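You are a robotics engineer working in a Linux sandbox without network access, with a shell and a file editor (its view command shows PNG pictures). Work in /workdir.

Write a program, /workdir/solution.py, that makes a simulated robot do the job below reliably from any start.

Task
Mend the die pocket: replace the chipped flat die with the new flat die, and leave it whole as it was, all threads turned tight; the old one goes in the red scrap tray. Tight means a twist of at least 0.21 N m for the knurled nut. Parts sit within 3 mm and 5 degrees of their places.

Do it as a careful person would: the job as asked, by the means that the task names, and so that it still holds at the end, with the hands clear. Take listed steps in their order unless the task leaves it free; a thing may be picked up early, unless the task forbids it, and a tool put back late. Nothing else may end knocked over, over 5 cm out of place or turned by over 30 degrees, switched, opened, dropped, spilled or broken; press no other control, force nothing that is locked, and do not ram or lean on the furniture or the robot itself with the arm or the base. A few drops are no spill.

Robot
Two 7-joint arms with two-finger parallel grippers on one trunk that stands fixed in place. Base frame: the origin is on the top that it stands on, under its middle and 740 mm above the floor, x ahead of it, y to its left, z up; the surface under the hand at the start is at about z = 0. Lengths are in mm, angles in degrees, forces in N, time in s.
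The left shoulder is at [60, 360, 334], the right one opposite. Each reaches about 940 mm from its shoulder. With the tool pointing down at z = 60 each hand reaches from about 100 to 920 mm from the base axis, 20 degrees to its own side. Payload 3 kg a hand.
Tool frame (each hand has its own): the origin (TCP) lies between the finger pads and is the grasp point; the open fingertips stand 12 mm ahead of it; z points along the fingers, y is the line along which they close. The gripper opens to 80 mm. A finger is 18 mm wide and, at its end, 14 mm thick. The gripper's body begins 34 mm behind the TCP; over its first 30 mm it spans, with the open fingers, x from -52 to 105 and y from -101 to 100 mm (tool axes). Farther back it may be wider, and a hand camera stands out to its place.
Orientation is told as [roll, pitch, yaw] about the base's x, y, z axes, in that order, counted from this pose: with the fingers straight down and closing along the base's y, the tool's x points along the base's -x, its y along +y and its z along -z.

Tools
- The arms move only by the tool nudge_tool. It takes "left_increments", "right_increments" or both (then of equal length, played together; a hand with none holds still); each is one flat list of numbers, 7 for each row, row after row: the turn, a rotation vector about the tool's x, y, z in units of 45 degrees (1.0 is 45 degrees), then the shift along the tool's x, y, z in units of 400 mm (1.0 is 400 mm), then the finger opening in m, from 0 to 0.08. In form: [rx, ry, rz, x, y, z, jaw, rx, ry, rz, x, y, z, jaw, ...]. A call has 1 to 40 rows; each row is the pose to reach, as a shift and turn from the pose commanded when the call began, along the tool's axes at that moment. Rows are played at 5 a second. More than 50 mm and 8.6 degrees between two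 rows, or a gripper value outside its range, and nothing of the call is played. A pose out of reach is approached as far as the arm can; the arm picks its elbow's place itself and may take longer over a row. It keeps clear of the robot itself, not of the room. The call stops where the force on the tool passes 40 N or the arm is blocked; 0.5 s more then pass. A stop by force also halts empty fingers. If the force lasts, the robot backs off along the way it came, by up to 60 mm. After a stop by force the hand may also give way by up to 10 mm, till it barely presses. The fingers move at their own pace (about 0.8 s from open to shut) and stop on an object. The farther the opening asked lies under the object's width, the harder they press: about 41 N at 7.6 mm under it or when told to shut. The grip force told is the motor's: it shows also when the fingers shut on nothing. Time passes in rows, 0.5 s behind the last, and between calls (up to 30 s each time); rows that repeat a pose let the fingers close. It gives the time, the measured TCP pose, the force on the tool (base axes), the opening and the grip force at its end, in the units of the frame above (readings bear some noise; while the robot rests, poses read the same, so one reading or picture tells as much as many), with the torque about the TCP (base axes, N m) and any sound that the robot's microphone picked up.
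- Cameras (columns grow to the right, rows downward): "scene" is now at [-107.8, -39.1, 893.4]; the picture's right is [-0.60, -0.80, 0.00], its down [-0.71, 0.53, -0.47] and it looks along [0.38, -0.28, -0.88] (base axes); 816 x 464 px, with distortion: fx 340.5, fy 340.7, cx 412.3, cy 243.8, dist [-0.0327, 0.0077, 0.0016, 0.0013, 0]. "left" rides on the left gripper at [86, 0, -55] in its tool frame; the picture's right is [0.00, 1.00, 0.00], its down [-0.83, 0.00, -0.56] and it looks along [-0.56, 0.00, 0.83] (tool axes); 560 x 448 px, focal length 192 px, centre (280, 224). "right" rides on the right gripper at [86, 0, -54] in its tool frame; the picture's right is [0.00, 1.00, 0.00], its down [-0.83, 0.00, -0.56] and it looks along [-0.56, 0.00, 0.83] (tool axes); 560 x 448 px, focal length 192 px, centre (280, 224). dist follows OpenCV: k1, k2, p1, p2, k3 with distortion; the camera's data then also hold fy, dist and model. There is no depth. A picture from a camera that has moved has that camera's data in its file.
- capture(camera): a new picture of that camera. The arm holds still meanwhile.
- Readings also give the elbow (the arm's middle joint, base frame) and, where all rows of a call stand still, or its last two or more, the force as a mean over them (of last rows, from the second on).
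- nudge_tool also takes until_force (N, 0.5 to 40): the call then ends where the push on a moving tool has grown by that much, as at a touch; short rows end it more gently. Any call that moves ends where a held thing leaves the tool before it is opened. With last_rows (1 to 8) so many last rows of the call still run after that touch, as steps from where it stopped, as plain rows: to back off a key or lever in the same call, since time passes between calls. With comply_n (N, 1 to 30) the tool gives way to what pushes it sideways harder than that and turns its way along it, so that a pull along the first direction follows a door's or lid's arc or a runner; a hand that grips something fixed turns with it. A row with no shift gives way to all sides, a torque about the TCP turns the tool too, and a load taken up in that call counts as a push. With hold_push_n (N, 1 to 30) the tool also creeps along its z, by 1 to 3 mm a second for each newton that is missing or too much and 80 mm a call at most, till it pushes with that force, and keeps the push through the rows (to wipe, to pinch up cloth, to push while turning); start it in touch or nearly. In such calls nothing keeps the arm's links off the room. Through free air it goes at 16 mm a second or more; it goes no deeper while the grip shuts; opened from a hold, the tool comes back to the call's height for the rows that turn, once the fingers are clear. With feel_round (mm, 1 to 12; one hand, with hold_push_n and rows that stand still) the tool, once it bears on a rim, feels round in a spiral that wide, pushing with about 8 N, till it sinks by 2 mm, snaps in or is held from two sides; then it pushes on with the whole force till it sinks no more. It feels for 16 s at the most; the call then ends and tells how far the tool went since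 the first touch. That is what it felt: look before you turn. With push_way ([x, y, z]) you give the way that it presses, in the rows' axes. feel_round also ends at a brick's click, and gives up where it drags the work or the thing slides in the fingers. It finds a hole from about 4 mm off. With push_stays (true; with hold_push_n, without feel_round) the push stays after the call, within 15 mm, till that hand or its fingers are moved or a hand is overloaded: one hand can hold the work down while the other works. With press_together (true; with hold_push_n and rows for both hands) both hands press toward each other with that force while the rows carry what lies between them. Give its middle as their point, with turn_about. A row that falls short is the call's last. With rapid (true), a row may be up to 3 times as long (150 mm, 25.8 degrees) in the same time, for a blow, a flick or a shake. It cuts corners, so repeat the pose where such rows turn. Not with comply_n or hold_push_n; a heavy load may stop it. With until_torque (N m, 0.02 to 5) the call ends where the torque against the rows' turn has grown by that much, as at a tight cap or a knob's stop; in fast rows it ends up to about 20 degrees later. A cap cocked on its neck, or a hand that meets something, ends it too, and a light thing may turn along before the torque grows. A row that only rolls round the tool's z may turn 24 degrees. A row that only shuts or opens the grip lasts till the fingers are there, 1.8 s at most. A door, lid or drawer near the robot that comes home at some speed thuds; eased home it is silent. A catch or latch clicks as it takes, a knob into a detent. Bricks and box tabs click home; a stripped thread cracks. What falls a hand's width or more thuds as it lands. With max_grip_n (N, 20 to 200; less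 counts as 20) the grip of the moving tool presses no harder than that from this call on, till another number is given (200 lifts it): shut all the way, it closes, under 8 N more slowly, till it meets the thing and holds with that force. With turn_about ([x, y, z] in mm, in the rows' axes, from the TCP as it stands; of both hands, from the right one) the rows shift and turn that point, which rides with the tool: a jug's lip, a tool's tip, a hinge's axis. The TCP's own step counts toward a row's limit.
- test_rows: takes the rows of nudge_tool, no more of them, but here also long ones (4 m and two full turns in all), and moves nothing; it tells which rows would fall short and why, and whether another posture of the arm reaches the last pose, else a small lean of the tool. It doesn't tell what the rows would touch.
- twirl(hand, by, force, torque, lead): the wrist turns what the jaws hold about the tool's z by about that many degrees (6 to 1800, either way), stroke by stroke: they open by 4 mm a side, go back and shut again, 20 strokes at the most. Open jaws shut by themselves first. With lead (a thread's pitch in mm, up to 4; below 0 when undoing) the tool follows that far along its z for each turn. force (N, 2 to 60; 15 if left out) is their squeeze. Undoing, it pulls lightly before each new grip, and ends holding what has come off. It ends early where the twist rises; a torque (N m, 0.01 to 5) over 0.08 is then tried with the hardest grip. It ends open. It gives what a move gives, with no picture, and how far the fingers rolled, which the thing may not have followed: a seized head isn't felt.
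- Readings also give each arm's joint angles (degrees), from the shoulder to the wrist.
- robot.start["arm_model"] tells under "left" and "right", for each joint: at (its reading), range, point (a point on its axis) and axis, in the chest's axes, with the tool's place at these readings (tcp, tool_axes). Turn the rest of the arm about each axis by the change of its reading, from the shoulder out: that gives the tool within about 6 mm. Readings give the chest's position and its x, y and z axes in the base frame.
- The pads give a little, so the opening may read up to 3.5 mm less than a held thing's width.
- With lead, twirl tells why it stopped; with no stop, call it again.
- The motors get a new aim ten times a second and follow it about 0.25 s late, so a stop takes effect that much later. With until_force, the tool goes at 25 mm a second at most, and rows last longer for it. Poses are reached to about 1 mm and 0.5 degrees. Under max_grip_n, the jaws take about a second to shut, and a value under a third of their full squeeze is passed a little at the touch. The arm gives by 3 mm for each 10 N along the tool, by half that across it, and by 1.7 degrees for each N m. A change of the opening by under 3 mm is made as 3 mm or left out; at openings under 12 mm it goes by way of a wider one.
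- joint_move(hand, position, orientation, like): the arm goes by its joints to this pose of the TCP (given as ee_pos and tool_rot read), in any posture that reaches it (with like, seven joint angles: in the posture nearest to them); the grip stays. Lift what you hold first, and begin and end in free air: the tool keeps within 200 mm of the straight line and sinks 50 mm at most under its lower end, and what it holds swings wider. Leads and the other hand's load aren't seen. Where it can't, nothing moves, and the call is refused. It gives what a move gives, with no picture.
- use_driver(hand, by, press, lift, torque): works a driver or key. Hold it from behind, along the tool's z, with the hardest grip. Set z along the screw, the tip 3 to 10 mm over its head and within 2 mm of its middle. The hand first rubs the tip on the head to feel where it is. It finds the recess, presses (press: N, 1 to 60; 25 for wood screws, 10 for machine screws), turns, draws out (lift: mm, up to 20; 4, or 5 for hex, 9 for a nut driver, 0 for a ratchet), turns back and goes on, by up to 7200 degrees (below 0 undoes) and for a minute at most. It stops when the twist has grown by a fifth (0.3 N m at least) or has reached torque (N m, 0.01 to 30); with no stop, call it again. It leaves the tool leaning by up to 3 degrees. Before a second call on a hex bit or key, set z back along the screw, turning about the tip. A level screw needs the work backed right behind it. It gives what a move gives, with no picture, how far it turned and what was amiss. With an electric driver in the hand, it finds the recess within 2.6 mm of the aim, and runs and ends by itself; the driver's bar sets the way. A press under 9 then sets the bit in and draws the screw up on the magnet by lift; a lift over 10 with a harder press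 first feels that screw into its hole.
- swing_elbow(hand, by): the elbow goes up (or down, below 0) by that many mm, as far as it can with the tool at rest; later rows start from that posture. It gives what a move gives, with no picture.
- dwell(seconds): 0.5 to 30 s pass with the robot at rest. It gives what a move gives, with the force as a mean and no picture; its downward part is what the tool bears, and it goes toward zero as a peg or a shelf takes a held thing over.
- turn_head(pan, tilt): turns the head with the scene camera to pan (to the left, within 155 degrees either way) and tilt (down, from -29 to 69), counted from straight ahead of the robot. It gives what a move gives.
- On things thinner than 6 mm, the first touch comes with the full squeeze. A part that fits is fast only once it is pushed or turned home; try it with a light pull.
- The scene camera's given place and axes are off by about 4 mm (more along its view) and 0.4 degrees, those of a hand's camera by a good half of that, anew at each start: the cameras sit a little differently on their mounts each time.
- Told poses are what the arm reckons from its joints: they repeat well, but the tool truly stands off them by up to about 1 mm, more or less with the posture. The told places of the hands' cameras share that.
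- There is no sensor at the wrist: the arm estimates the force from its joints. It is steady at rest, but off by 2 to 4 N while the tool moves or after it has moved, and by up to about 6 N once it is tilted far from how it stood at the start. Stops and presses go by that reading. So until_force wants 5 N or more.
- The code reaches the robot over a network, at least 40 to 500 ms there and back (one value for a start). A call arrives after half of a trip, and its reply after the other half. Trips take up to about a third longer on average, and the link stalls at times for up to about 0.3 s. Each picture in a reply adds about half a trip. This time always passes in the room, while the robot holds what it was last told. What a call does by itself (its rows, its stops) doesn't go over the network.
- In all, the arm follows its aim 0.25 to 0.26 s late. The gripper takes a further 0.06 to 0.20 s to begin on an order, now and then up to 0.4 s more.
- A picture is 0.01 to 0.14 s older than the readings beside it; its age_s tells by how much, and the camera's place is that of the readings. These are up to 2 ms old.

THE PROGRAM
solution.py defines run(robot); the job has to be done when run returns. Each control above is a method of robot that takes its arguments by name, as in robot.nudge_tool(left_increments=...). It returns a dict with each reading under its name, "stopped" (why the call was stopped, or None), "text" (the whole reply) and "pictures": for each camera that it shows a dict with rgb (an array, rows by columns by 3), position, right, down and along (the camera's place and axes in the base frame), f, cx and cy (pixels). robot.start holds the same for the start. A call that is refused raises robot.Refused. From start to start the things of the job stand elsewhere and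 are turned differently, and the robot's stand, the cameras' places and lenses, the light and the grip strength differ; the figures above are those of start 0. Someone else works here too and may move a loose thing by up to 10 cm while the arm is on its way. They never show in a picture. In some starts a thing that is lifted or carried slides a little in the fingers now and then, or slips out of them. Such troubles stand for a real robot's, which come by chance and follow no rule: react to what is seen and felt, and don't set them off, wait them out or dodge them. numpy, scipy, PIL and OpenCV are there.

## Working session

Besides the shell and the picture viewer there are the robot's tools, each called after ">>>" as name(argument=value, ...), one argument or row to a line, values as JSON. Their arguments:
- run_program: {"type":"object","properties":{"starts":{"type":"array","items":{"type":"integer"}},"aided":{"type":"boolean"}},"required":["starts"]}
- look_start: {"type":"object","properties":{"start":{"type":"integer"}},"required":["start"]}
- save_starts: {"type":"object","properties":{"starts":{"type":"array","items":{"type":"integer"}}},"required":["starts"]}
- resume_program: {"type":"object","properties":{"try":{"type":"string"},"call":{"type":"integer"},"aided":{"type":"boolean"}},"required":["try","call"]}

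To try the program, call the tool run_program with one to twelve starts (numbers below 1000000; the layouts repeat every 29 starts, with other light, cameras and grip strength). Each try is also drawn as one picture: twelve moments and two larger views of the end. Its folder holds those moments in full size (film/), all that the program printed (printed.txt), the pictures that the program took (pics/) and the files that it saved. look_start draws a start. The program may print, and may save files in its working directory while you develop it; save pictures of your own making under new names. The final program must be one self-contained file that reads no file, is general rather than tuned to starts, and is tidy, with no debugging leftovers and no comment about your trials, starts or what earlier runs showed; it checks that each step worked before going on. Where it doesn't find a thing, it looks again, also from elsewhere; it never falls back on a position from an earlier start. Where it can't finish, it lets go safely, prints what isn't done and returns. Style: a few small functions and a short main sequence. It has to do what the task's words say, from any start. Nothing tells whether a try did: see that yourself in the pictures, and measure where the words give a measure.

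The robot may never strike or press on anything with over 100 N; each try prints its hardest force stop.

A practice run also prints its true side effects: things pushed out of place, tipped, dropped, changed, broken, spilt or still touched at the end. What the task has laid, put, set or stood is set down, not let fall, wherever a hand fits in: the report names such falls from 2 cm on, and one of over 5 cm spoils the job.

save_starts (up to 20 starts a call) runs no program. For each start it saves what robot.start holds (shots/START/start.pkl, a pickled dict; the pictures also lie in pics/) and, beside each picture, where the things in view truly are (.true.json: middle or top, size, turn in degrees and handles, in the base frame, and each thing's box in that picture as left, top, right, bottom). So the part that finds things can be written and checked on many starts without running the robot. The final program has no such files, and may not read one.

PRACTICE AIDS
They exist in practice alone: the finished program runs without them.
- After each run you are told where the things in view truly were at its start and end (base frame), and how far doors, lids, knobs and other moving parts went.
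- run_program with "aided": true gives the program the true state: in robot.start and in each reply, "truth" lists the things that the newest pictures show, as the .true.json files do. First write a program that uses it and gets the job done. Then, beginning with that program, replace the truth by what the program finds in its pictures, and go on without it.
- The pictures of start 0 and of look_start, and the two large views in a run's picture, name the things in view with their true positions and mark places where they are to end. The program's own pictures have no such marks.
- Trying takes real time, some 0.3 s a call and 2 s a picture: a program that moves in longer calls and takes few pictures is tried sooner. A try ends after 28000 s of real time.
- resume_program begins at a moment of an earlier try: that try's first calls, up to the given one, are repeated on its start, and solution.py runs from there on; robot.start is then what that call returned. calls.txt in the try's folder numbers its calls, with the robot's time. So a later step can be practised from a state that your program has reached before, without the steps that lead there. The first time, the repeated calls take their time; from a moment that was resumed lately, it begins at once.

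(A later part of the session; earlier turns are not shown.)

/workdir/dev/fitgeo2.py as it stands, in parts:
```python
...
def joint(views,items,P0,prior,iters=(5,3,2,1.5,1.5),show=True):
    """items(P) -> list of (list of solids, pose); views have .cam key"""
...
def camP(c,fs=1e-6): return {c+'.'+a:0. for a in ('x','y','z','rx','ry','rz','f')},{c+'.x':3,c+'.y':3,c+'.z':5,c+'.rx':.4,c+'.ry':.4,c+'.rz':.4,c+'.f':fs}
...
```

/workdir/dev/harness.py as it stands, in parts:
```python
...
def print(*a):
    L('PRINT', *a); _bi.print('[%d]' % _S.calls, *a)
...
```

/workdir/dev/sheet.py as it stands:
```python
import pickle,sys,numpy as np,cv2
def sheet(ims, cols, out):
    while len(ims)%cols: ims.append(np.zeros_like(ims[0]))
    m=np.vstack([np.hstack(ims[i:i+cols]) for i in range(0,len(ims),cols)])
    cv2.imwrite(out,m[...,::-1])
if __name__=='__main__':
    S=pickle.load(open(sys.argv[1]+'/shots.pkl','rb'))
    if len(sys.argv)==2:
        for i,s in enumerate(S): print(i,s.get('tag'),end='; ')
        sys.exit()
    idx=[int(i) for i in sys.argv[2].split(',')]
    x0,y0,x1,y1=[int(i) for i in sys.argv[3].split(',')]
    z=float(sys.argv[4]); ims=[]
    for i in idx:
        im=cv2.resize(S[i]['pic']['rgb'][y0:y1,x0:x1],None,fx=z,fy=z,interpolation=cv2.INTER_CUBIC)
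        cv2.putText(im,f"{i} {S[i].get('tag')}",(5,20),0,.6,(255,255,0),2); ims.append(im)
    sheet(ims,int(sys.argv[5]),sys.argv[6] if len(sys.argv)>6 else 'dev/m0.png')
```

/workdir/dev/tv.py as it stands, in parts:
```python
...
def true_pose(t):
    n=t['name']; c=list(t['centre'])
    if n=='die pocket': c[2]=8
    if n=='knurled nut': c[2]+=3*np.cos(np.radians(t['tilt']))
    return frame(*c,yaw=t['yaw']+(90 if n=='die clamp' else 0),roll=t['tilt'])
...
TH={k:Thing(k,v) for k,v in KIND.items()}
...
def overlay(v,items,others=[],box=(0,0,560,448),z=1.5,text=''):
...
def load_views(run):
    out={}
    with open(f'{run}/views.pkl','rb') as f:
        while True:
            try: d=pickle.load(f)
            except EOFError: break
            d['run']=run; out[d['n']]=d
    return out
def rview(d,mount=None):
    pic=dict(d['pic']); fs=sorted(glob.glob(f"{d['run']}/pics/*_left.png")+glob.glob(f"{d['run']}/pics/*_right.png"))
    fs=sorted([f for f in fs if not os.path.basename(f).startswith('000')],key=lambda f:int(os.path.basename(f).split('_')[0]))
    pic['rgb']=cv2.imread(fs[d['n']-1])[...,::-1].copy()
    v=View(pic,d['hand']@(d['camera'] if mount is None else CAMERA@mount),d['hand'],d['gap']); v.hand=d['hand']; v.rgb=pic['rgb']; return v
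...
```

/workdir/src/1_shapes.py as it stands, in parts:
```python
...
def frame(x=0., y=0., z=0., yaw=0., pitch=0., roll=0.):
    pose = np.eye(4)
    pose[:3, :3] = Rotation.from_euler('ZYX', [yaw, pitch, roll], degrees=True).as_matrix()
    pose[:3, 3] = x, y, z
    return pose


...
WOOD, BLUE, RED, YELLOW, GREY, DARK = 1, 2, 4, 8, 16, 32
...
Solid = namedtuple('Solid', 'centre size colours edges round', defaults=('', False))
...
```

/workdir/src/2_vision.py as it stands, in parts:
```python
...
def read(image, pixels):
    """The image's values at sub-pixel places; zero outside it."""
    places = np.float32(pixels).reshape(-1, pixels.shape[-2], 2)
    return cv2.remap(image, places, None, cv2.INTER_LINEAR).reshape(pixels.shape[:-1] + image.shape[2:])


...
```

```bash
cd /workdir; cat > dev/lg.sh <<'E'
#!/bin/bash
# lg.sh run from to : compact log
awk -v a=${2:-0} -v b=${3:-99999} '$1>=a && $1<=b' runs/$1/log.txt | sed -e 's/the force on the tool changed by as much as was asked/TOUCH/; s/\(\.[0-9]\)[0-9]*/\1/3g; s/  */ /g' | cut -c1-${W:-175}
E
chmod +x dev/lg.sh; dev/lg.sh 018_start2 0 445 | grep -v " move " 
```

```text
 0 0 SURVEY
 9 16 FIND die pocket [ 310.2 -127.5]
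 27 37 fit die pocket views [1, 2, 3, 4] q 0.86 (318.3 -126.8 8.0 | -40.2 0.0 0.0) moved [-2. 2.6 0. ] ERR [ 0.3 -0.8 -0. ] yaw -0.2 tilt 0 mount [-0.6 -1. -4.5] 
 27 37 FIND new die [ 327.8 -319.6]
 43 52 fit new die views [5, 6, 7, 8] q 0.66 (318.5 -303.8 17.0 | -51.3 0.0 0.0) moved [0.2 0.6 0. ] ERR [-1.5 -0.8 0. ] yaw 179.7 tilt 0 
 43 52 fit new die views [5, 6, 7, 8] q 0.31 (6.2 0.5 17.0 | 69.2 0.0 0.0) moved [-20. 9.9 0. ] ERR [-313.8 303.5 0. ] yaw -59.8 tilt 0 
 43 52 fit new die views [5, 6, 7, 8] q 0.26 (612.3 261.4 17.0 | -21.6 0.0 0.0) moved [-7.6 -9. 0. ] ERR [292.3 564.4 0. ] yaw -150.6 tilt 0 
 43 52 fit new die views [5, 6, 7, 8] q 0.72 (318.0 -304.3 17.0 | -51.2 -0.3 -2.8) moved [-0.3 -1.2 -2.6] ERR [-2. -1.3 0. ] yaw 179.8 tilt 0 
 43 52 fit new die views [5, 6, 7, 8] q 0.35 (120.9 -85.1 70.9 | 45.6 5.4 -14.7) moved [ 2.7 -2.2 -3.6] ERR [-199.1 217.9 53.9] yaw -83.4 tilt 0 
 43 52 fit new die views [5, 6, 7, 8] q 0.71 (291.1 -580.6 74.4 | 173.3 -2.5 -16.7) moved [2.7 2.7 1.4] ERR [ -28.9 -277.6 57.4] yaw 44.3 tilt 0 
 43 52 UNSCREW nut
 44 52 APPROACH nut (303.4 -93.0 76.0 | 0.0 0.0 0.0) 44
 49 67 fit nut views [9] q 0.88 (303.8 -93.4 72.7 | -40.1 0.0 0.0) moved [ 0.3 -0.4 -0.3] ERR [ 0.8 -0.4 -0.3] yaw - tilt 0 
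 52 70 fit nut views [10] q 0.72 (304.2 -93.4 73.3 | -40.1 0.0 0.0) moved [0.4 0. 0.6] ERR [ 1.2 -0.4 0.3] yaw - tilt 0 
 120 180 LIFT nut 28
 123 183 fit nut views [11] q 0.98 (302.8 -93.6 123.5 | -39.8 0.0 -0.0) moved [-0.2 -0. 0.4] ERR [-0.2 -0.6 0.5] yaw - tilt 0 hold (-0.9 -0.0 -2.4 | -39.6 0.1 0.0)
 123 183 PUT nut Goal(host=None, seats=[])
 128 187 fit nut views [12] q 1.00 (221.2 59.1 52.4 | -9.6 -0.1 -0.3) moved [ 0.1 0.1 -0. ] ERR [ 1.2 -0.9 0.4] yaw - tilt 0 hold (-0.8 0.0 -2.5 | -39.6 0.1 0.1)
 133 192 fit nut views [13] q 0.98 (219.7 60.5 10.7 | -9.6 0.1 0.0) moved [-0.3 0.5 -0.3] ERR [ 0.7 -0.5 -0.3] yaw - tilt 0 
 133 192 UNSCREW nut
 134 192 APPROACH nut (354.0 -135.6 76.0 | 0.0 0.0 0.0) 44
 140 198 fit nut views [14] q 0.96 (354.5 -135.5 72.4 | -40.1 0.0 0.0) moved [ 0.5 0.1 -0.6] ERR [ 0.5 -0.5 -0.6] yaw - tilt 0 
 143 201 fit nut views [15] q 0.89 (354.6 -135.7 73.3 | -40.1 0.0 0.0) moved [ 0.1 -0.1 0.8] ERR [ 0.6 -0.7 0.3] yaw - tilt 0 
 213 310 LIFT nut 28
 216 313 fit nut views [16] q 0.95 (354.5 -135.4 122.2 | -39.5 0.4 -0.3) moved [ 0.3 0. -0.5] ERR [ 0.5 -0.4 0.2] yaw - tilt 0 hold (1.0 0.0 -3.7 | -39.6 0.6 -0.5)
 216 313 PUT nut Goal(host=None, seats=[])
 221 316 fit nut views [17] q 0.93 (429.1 -300.6 52.9 | -69.5 0.4 -0.5) moved [-0.1 0.1 0.1] ERR [ 0.1 -0.6 -0.1] yaw - tilt 0 hold (0.8 -0.0 -3.6 | -39.6 0.5 -0.5)
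 226 322 fit nut views [18] q 1.00 (429.0 -299.1 10.9 | -69.6 0.6 -0.5) moved [-1. 0.9 -0.2] ERR [ 0. -1.1 -0.1] yaw - tilt 0 
 226 322 CHOOSE_GRIP clamp Goal(host=None, seats=[])
 228 322 APPROACH clamp (304.1 -92.2 63.7 | 49.9 0.0 0.0) 41.6
 234 328 fit clamp views [19] q 0.90 (304.2 -92.6 56.7 | 49.4 0.0 180.0) moved [ 0.1 -0.4 0.7] ERR [ 0.2 -0.6 0.7] yaw -0.6 tilt 0 
 237 332 fit clamp views [20] q 0.88 (303.9 -93.4 57.4 | 49.5 0.0 180.0) moved [-0.3 -0.8 0.7] ERR [-0.1 -1.4 1.4] yaw -0.5 tilt 0 
 237 332 LIFT clamp 25.6
 240 336 fit clamp views [21] q 0.73 (304.4 -92.3 98.1 | 49.6 -0.7 -179.9) moved [ 0.6 1. -0.6] ERR [ 0.4 -0.3 1.1] yaw -0.4 tilt 0 hold (0.5 0.2 -8.1 | 0.4 -0.3 180.0)
 240 336 PUT clamp Goal(host=None, seats=[])
 246 342 fit clamp views [22] q 0.72 (309.7 300.6 48.6 | 60.3 -0.7 -179.8) moved [ 0.1 -0.1 -0. ] ERR [ 0.7 -0.4 0.6] yaw 0.3 tilt 0 hold (0.4 0.1 -8.1 | 0.4 -0.5 180.0)
 251 348 fit clamp views [23] q 0.98 (309.6 298.5 7.1 | 60.1 -0.3 -0.0) moved [-0.4 -1.5 1. ] ERR [-0.4 -2.5 1.1] yaw 0.1 tilt 0 
 251 348 CHOOSE_GRIP clamp Goal(host=None, seats=[])
 253 348 APPROACH clamp (354.7 -134.9 63.7 | 49.9 0.0 0.0) 41.6
 259 355 fit clamp views [24] q 0.81 (354.7 -135.2 56.5 | 49.9 0.0 180.0) moved [ 0. -0.3 0.5] ERR [-0.3 -1.2 0.5] yaw -0.1 tilt 0 
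 262 358 fit clamp views [25] q 0.76 (354.6 -134.9 57.0 | 50.1 0.0 180.0) moved [-0.1 0.2 0.6] ERR [-0.4 -0.9 1. ] yaw 0.1 tilt 0 
 262 358 LIFT clamp 25.6
 265 362 fit clamp views [26] q 0.66 (355.2 -135.6 98.2 | 50.1 -0.3 180.0) moved [ 0.3 0.4 -0.2] ERR [ 0.2 -0.6 1.2] yaw -0.9 tilt 0 hold (0.4 0.0 -7.4 | -0.0 -0.4 -179.9)
 265 362 PUT clamp Goal(host=None, seats=[])
 271 369 fit clamp views [27] q 0.75 (249.5 180.7 47.9 | 59.8 -0.2 179.9) moved [ 0.1 -0. -0.1] ERR [ 0.5 -1.3 -0.1] yaw -0.2 tilt 0 hold (0.4 -0.1 -7.5 | -0.0 -0.5 -179.9)
 276 375 fit clamp views [28] q 0.95 (249.5 179.2 7.3 | 60.0 -0.4 0.1) moved [-0.5 -0.8 1.1] ERR [ 0.5 -1.8 1.3] yaw -0.0 tilt 0 
 276 375 CHOOSE_GRIP chipped die scrap tray
 278 375 APPROACH chipped die (314.0 -131.8 46.0 | 139.9 0.0 0.0) 36.0
 284 381 fit chipped die views [29] q 0.83 (315.2 -131.7 33.3 | -40.7 0.0 0.0) moved [1.2 0.1 0.3] ERR [ 0.2 -1.7 0.3] yaw -0.7 tilt 0 
 287 384 fit chipped die views [30] q 0.86 (315.3 -131.2 33.4 | -41.0 0.0 0.0) moved [0.1 0.5 0.1] ERR [ 0.3 -1.2 0.4] yaw -1.0 tilt 0 
 288 384 LIFT chipped die 20.00000000000001
 291 388 fit chipped die views [32] q 0.86 (314.5 -131.9 75.4 | -40.8 0.3 -0.0) moved [ 0. 0. -0.] ERR [ 0.5 -0.9 0.4] yaw -0.8 tilt 0 hold (0.4 -0.0 -12.4 | 179.7 0.3 0.1)
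 291 388 PUT chipped die scrap tray
 297 392 fit chipped die views [33] q 0.87 (403.0 120.1 58.6 | -88.0 0.6 -0.1) moved [ 0.2 1.1 -4.8] ERR [ 1. 0.1 -0.4] yaw -1.0 tilt 0 hold (1.5 -0.3 -17.2 | 179.7 0.8 -0.0)
 297 392 fit scrap tray views [33] q 0.29 (401.0 119.1 11.8 | -88.8 0.0 0.0) moved [-1.9 -0. -3.2] ERR [ 1. -10.9 -3.2] yaw 1.2 tilt 0 
 297 392 FIND scrap tray [402.8 118.6]
 314 409 fit scrap tray views [34, 35, 36, 37] q 0.69 (400.0 129.1 15.0 | -90.1 0.0 0.0) moved [ 0.3 -1.1 0. ] ERR [-0. -0.9 -0. ] yaw -0.1 tilt 0 
 314 409 fit scrap tray views [34, 35, 36, 37] q 0.03 (125.3 323.7 15.0 | -46.7 0.0 0.0) moved [-4. -1. 0.] ERR [-274.7 193.7 -0. ] yaw 43.3 tilt 0 
 314 409 fit scrap tray views [34, 35, 36, 37] q 0.01 (455.6 210.7 15.0 | 4.3 0.0 0.0) moved [1.2 0.7 0. ] ERR [55.6 80.7 -0. ] yaw 94.3 tilt 0 
 314 409 PUT chipped die scrap tray
 319 420 fit chipped die views [38] q 0.88 (399.7 129.7 62.5 | -90.3 0.2 -0.1) moved [ 0. 0. -0.] ERR [ 0.7 0.7 -0.5] yaw -0.3 tilt 1 hold (1.5 -0.3 -17.2 | 179.6 0.8 -0.1)
 319 420 fit scrap tray views [38] q 0.50 (401.1 129.5 11.7 | -89.4 0.0 0.0) moved [ 1.1 0.5 -3.3] ERR [ 1.1 -0.5 -3.3] yaw 0.6 tilt 0 
 319 420 FIND scrap tray [399.4 128.3]
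 336 436 fit scrap tray views [39, 40, 41, 42] q 0.66 (400.1 128.9 15.0 | 90.0 0.0 0.0) moved [-0.3 0.2 0. ] ERR [ 0.1 -1.1 -0. ] yaw -180.0 tilt 0 
 336 436 fit scrap tray views [39, 40, 41, 42] q 0.01 (122.9 290.7 15.0 | 142.7 0.0 0.0) moved [-4.4 -5.8 0. ] ERR [-277.1 160.7 -0. ] yaw -127.3 tilt 0 
 336 436 fit scrap tray views [39, 40, 41, 42] q 0.12 (434.2 187.2 15.0 | -0.9 0.0 0.0) moved [-4.5 -3. 0. ] ERR [34.2 57.2 -0. ] yaw 89.1 tilt 0 
 336 436 PUT chipped die scrap tray
 341 447 fit chipped die views [43] q 0.88 (400.8 128.9 59.5 | -90.1 -0.5 0.0) moved [ 0.1 -0.1 -3.3] ERR [ 0.8 -0.1 -1.5] yaw -1.1 tilt 2 hold (1.5 -0.3 -20.4 | 179.5 0.4 -0.
 341 447 fit scrap tray views [43] q 0.54 (402.6 129.2 14.1 | 90.5 0.0 0.0) moved [ 2.5 0.3 -0.9] ERR [ 2.6 -0.8 -0.9] yaw -179.5 tilt 0 
 341 447 FIND scrap tray [400.4 127.7]
 358 463 fit scrap tray views [44, 45, 46, 47] q 0.58 (399.9 126.3 15.0 | 90.0 0.0 0.0) moved [-0. -1.8 0. ] ERR [-0.1 -3.7 -0. ] yaw -180.0 tilt 0 
 358 463 fit scrap tray views [44, 45, 46, 47] q 0.01 (150.9 307.7 15.0 | -40.4 0.0 0.0) moved [-3.8 -4.2 0. ] ERR [-249.1 177.7 -0. ] yaw 49.6 tilt 0 
 358 463 fit scrap tray views [44, 45, 46, 47] q 0.02 (382.9 117.9 15.0 | 7.0 0.0 0.0) moved [-2. 4.1 0. ] ERR [-17.1 -12.1 -0. ] yaw 97.0 tilt 0 
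 375 483 fit scrap tray views [48, 49, 50, 51] q 0.73 (400.5 137.8 15.0 | 91.4 0.0 0.0) moved [-3.2 2.1 0. ] ERR [0.5 7.8 0. ] yaw -178.6 tilt 0 
 375 483 fit scrap tray views [48, 49, 50, 51] q 0.02 (61.9 -378.7 15.0 | 45.0 0.0 0.0) moved [-0.3 -0.8 0. ] ERR [-338.1 -508.7 0. ] yaw 135.0 tilt 0 
 375 483 fit scrap tray views [48, 49, 50, 51] q 0.00 (618.9 -646.9 15.0 | -51.0 0.0 0.0) moved [-1.9 -1.6 0. ] ERR [ 218.9 -776.9 0. ] yaw 39.0 tilt 0 
 390 497 PRINT Trying again: the chipped die slipped out of the fingers.
 390 497 BACK_OFF chipped die
 393 500 fit chipped die views [55] q 0.19 (314.0 -129.9 33.9 | -40.1 0.0 0.0) moved [-1.3 1.3 0.6] ERR [ 86. -43.9 16.9] yaw -84.1 tilt 0 
 393 500 FIND chipped die [ 204.2 -100.5]
 409 512 fit chipped die views [56, 57, 58, 59] q 0.69 (227.9 -85.7 17.0 | 43.8 0.0 0.0) moved [-1.6 -0.3 0. ] ERR [-0.1 0.3 -0. ] yaw -0.2 tilt 0 
 409 512 fit chipped die views [56, 57, 58, 59] q 0.22 (51.2 286.3 45.0 | -151.3 90.0 0.0) moved [1.8 8.4 0. ] ERR [-176.8 372.3 28. ] yaw 164.7 tilt 0 
 409 512 fit chipped die views [56, 57, 58, 59] q 0.21 (114.3 340.9 45.0 | -164.2 90.0 0.0) moved [-4.5 4. 0. ] ERR [-113.7 426.9 28. ] yaw 151.8 tilt 0 
 409 512 fit chipped die views [56, 57, 58, 59] q 0.70 (227.4 -85.4 17.4 | 44.1 -0.5 1.9) moved [-3.5 -0.3 -4.4] ERR [-0.6 0.6 0.4] yaw 0.1 tilt 0 
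 409 512 fit chipped die views [56, 57, 58, 59] q 0.33 (518.9 -27.0 39.4 | -90.6 1.5 -2.2) moved [ 7.1 -0.4 0.7] ERR [290.9 59. 22.4] yaw -134.6 tilt 0 
 409 512 fit chipped die views [56, 57, 58, 59] q 0.19 (112.9 189.9 72.4 | -150.5 15.8 4.9) moved [ 2.8 -5.2 -2.9] ERR [-115.1 275.9 55.4] yaw 165.5 tilt 0 
 409 512 CHOOSE_GRIP chipped die scrap tray
 411 512 APPROACH chipped die (219.3 -94.1 30.0 | 43.8 0.0 0.0) 36.0
 416 525 fit chipped die views [60] q 0.81 (229.6 -84.4 16.9 | 43.9 0.0 0.0) moved [ 1.7 1.3 -0.1] ERR [ 1.6 1.6 -0.1] yaw -0.1 tilt 0 
 419 529 fit chipped die views [61] q 0.69 (230.2 -84.2 17.1 | 44.4 0.0 0.0) moved [0.5 0.3 0.3] ERR [2.2 1.8 0.1] yaw 0.4 tilt 0 
 419 529 LIFT chipped die 20.0
 422 532 fit chipped die views [62] q 0.80 (228.1 -85.3 59.2 | 44.2 -1.3 0.1) moved [-1.1 -0.9 0.4] ERR [1.1 0.7 0.2] yaw 0.2 tilt 0 hold (10.7 0.1 -12.3 | 0.2 -1.6 0.0)
 422 532 PUT chipped die scrap tray
 428 537 fit chipped die views [63] q 0.86 (400.1 128.6 65.5 | 90.3 1.6 0.3) moved [ 0.1 -1. 1.4] ERR [0.1 0.6 2.5] yaw 0.3 tilt 1 hold (9.7 0.1 -10.9 | 0.2 0.4 0.1)
 428 537 fit scrap tray views [63] q 0.61 (401.0 130.3 12.2 | 91.0 0.0 0.0) moved [ 0.9 1.4 -2.8] ERR [ 1. 0.3 -2.8] yaw -179.0 tilt 0 
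 431 540 fit chipped die views [64] q 0.76 (400.7 129.6 24.4 | 91.2 -2.3 -0.1) moved [ 0.1 -0.7 0.7] ERR [ 0.7 -0.4 3.4] yaw 0.2 tilt 0 hold (9.0 -0.0 -10.2 | 0.1 -1.9 0.1)
 433 542 fit chipped die views [65] q 0.79 (400.4 129.9 24.4 | 91.2 -2.6 0.1) moved [0. 0.2 0.2] ERR [ 0.4 -0.1 3.4] yaw 0.2 tilt 0 hold (9.2 -0.0 -10.0 | 0.1 -2.4 0.1)
 433 542 PRINT Trying again: the chipped die does not go down into its place.
 433 542 BACK_OFF chipped die
 434 543 PUT chipped die scrap tray
 440 546 fit chipped die views [66] q 0.81 (400.8 131.5 57.7 | 91.1 1.4 0.1) moved [-0. 1. -2.2] ERR [0.8 0.5 0.7] yaw 0.1 tilt 3 hold (10.3 -0.0 -12.1 | 0.1 -1.0 0.1)
 440 546 fit scrap tray views [66] q 0.78 (400.3 130.7 10.1 | 90.9 0.0 0.0) moved [-0.7 0.3 -2.1] ERR [ 0.3 0.7 -4.9] yaw -179.1 tilt 0 
 443 549 fit chipped die views [67] q 0.80 (400.3 129.4 23.5 | 90.7 -0.5 0.1) moved [-0. -1.5 1.1] ERR [ 0.3 -0.6 2.5] yaw -0.3 tilt 1 hold (8.8 0.0 -11.0 | 0.2 -1.0 0.1)
 445 551 fit chipped die views [68] q 0.82 (400.7 129.6 24.6 | 91.3 0.6 0.1) moved [ 0. -0.4 1.5] ERR [ 0.7 -1.4 3.6] yaw 0.3 tilt 0 hold (8.4 0.0 -9.5 | 0.2 0.2 0.1)
 445 551 PRINT Trying again: the chipped die does not go down into its place.
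 445 551 BACK_OFF chipped die
```

View /workdir/runs/018_start2/film.png

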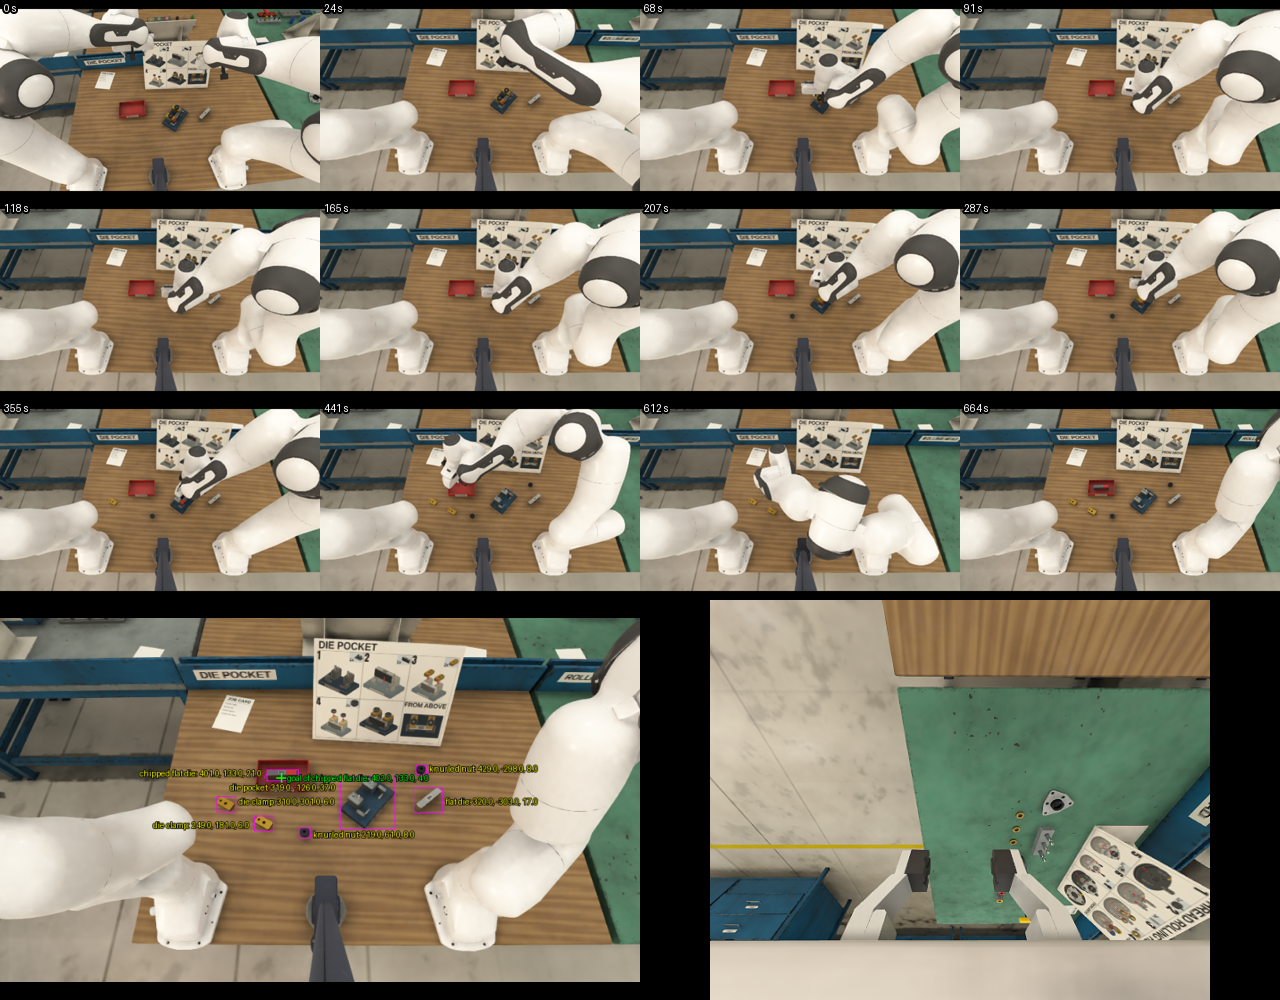

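```bash
cd /workdir; cat > /tmp/a.py <<'E'
exec(open('/workdir/dev/tv.py').read())
ims=[]
for r,ns in (('018_start2',(33,34,35,49)),('018_start3',(45,46))):
    D=load_views('runs/'+r)
    for n in ns:
        v=rview(D[n]); t=[t for t in D[n]['truth'] if t['name']=='scrap tray']
        ims.append(overlay(v,[(TH['scrap tray'],true_pose(t[0]))] if t else [],z=1,text=str(n)))
        if t: print(t[0])
cv2.imwrite('/tmp/o.png',np.vstack([np.hstack(ims[:3]),np.hstack(ims[3:])])[...,::-1])
E
python /tmp/a.py | head -2; dev/lg.sh 018_start3 100 140 | head -70
```

```text
{'name': 'scrap tray', 'centre': [400.0, 130.0, 15.0], 'size': [160.0, 100.0, 30.0], 'yaw': -90.0, 'tilt': 0, 'foot_top_z': [0.0, 30.0]}
{'name': 'scrap tray', 'centre': [400.0, 130.0, 15.0], 'size': [160.0, 100.0, 30.0], 'yaw': -90.0, 'tilt': 0, 'foot_top_z': [0.0, 30.0]}
 100 183 move r 8 [339.2, -118.3, 81.7] [0.0, 0.2, -0.1] F [-0.9, -0.5, 0.7] Mz -0.0 gap 40.2 0.0 
 101 185 move r 2 [339.6, -118.3, 81.8] [-0.1, 0.2, 0.3] F [-1.0, -0.8, 0.7] Mz 0.0 gap 26.6 46.6 
 102 188 move r 8 [339.3, -118.2, 82.3] [0.1, -0.2, 168.4] F [-1.7, -0.6, -0.9] Mz 0.0 gap 26.6 47.0 
 103 189 move r 2 [339.3, -118.2, 82.3] [0.1, -0.2, 168.3] F [-1.8, -0.5, -1.2] Mz 0.0 gap 39.5 0.1 
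 104 192 move r 8 [339.4, -118.0, 81.5] [-0.1, 0.0, -0.5] F [-1.5, 1.0, -0.3] Mz -0.0 gap 39.5 0.0 
 105 193 move r 1 [339.3, -118.2, 83.0] [-0.1, 0.1, 0.0] F [-2.9, 0.8, -0.1] Mz -0.0 gap 39.5 0.0 
 106 195 move r 2 [339.4, -118.2, 83.0] [-0.1, 0.0, 0.6] F [-2.4, 0.9, 0.1] Mz 0.0 gap 26.9 47.0 
 107 197 move r 8 [339.3, -118.1, 83.5] [0.2, 0.0, 168.2] F [-1.7, -0.9, -0.1] Mz -0.0 gap 26.9 47.0 
 108 199 move r 2 [339.3, -118.1, 83.5] [0.2, 0.0, 168.3] F [-1.2, -0.9, -0.7] Mz -0.0 gap 40.2 0.2 
 109 201 move r 8 [339.6, -118.6, 83.6] [0.1, 0.3, -0.3] F [-2.1, 0.0, 0.2] Mz -0.0 gap 40.2 0.1 
 110 203 move r 2 [339.4, -118.4, 83.5] [0.1, 0.3, 0.3] F [-2.3, 1.1, 0.3] Mz -0.1 gap 26.9 46.4 
 111 206 move r 8 [339.6, -117.9, 84.0] [0.1, 0.0, 168.4] F [-3.8, -1.7, 4.8] Mz -0.0 gap 26.9 46.7 
 112 208 move r 2 [339.5, -117.8, 83.9] [0.1, 0.0, 168.6] F [-3.0, 0.0, -0.5] Mz 0.0 gap 39.9 0.0 
 113 210 move r 8 [339.9, -118.0, 83.7] [-0.2, 0.3, -0.8] F [-2.7, 0.6, -0.3] Mz -0.0 gap 39.9 0.1 
 114 211 move r 1 [338.7, -118.4, 82.5] [0.2, 0.1, 0.6] F [-1.3, 1.2, -0.8] Mz 0.0 gap 39.9 0.1 
 115 213 move r 2 [339.2, -118.4, 82.8] [0.2, 0.0, 0.5] F [-1.1, 1.4, -0.8] Mz 0.0 gap 26.9 47.1 
 116 216 move r 8 [339.6, -118.1, 82.8] [0.2, -0.2, 168.6] F [-2.0, 0.1, 2.2] Mz -0.1 gap 26.6 46.7 
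 117 217 move r 2 [339.6, -118.0, 82.8] [0.2, -0.1, 168.5] F [-1.6, 0.6, 0.8] Mz -0.1 gap 39.5 0.2 
 118 220 move r 8 [339.5, -118.0, 83.4] [0.0, -0.1, -0.1] F [-2.4, 0.9, -1.3] Mz 0.0 gap 39.5 0.1 
 118 220 LIFT nut 28
 119 221 move r 2 [339.4, -118.3, 82.9] [0.0, -0.1, 0.1] F [-2.4, 0.4, -1.3] Mz -0.0 gap 27.3 46.9 
 120 224 move r 2 {'until_force': 13} [339.8, -118.6, 121.7] [0.0, -0.1, 0.1] F [-0.1, 0.8, -1.9] Mz 0.0 gap 0.0 36.2 stopped in row 2 (right hand): the held thing left the to
 120 224 PRINT Trying again: the nut slipped out of the fingers.
 120 224 BACK_OFF nut
 121 226 move r 2 [339.7, -118.5, 121.7] [0.0, -0.1, 0.1] F [0.2, 0.7, -1.8] Mz 0.0 gap 28.0 0.0 
 122 227 move r 1 [339.7, -118.2, 125.1] [0.0, -0.1, 0.1] F [0.4, 1.3, -2.3] Mz 0.0 gap 28.0 0.0 
 123 227 fit nut views [11] q 0.15 (339.7 -121.0 80.4 | -37.9 0.0 0.0) moved [ 0.1 -2.9 -0.2] ERR [-52.3 38. 7.4] yaw - tilt 0 
 123 227 FIND nut [ 339.7 -118.2]
 126 231 move r 8 [339.6, -118.3, 124.6] [0.0, -0.3, -49.2] F [-1.3, -0.2, -0.9] Mz -0.1 gap 28.0 0.0 
 130 236 move r 13 [339.8, -117.9, 125.3] [0.3, 0.2, 41.0] F [-2.8, -0.2, 0.1] Mz -0.0 gap 28.0 0.1 
 134 241 move r 13 [339.6, -118.7, 125.0] [-0.1, 0.0, 130.9] F [-1.3, -1.4, -0.4] Mz -0.1 gap 28.0 0.1 
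 138 246 move r 13 [339.8, -118.3, 125.1] [-0.2, 0.1, -139.4] F [-1.3, -0.3, -1.0] Mz 0.1 gap 28.0 0.1 
 139 246 fit nut views [12, 13, 14, 15] q 0.98 (340.9 -28.4 11.0 | -111.3 0.0 0.0) moved [-1.4 -1.9 0. ] ERR [-0.1 0.6 -0. ] yaw - tilt 0 
```

View /tmp/o.png

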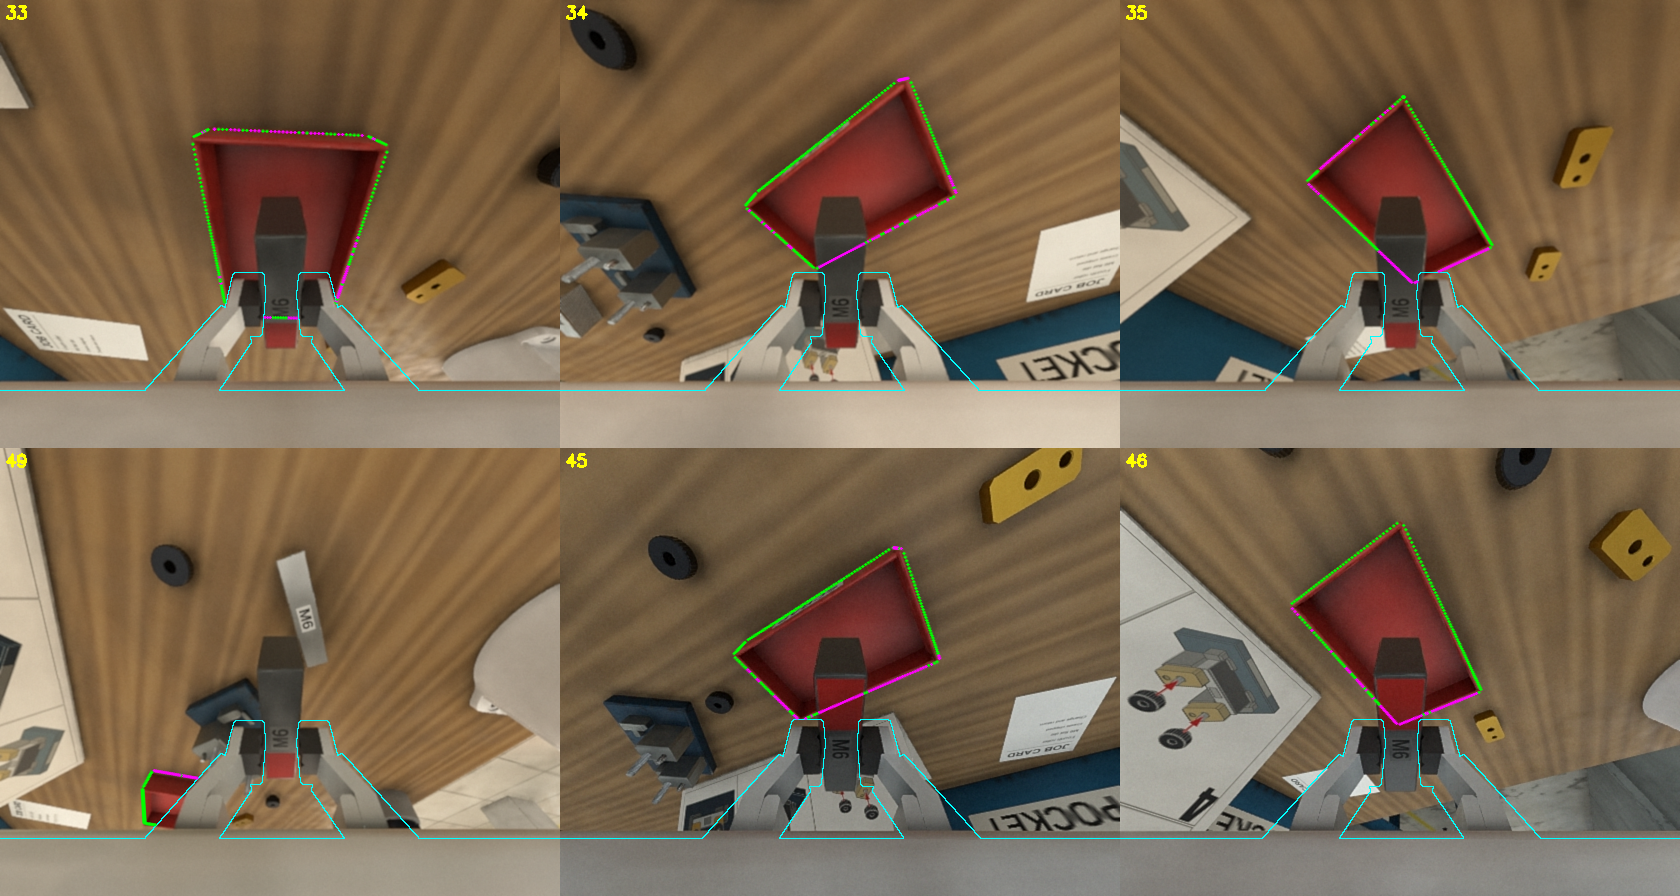

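```bash
cd /workdir; cat > /tmp/a.py <<'E'
src=open('/workdir/dev/fitgeo2.py').read().split("if __name__")[0]; exec(src)
for r,ns in (('018_start2',(33,34,35,36,37,38,39,40,41,42)),('018_start3',(44,45,46,47))):
    D=load_views('runs/'+r); V=[rview(D[n]) for n in ns]
    for v in V: v.cam='r'
    t=[t for t in D[ns[1]]['truth'] if t['name']=='scrap tray'][0]
    def items(P,v): return [([Solid((0,0,P['h']/2),(P['l'],P['w'],P['h']),RED,'outline')],frame(P['px'],P['py'],0,P['yaw']))]
    P0,pr=camP('r'); pr={k:1e-6 for k in pr}; P0.update(px=t['centre'][0],py=t['centre'][1],yaw=t['yaw'],l=160,w=100,h=30); pr.update(l=3,w=3,h=3)
    joint(V,items,P0,pr)
v=V[1]; cv2.imwrite('/tmp/o.png',cv2.resize(v.rgb[80:300,150:400,::-1],None,fx=4,fy=4,interpolation=cv2.INTER_CUBIC))
E
python /tmp/a.py
```

```text
med 0.264 r.x=-0.00 r.y=-0.00 r.z=0.00 r.rx=0.00 r.ry=-0.00 r.rz=-0.00 r.f=0.00 px=400.00 py=129.53 yaw=-90.13 l=161.40 w=99.76 h=25.37
med 0.252 r.x=-0.00 r.y=0.00 r.z=0.00 r.rx=0.00 r.ry=-0.00 r.rz=0.00 r.f=0.00 px=350.15 py=130.03 yaw=-89.98 l=161.75 w=100.14 h=24.53
```

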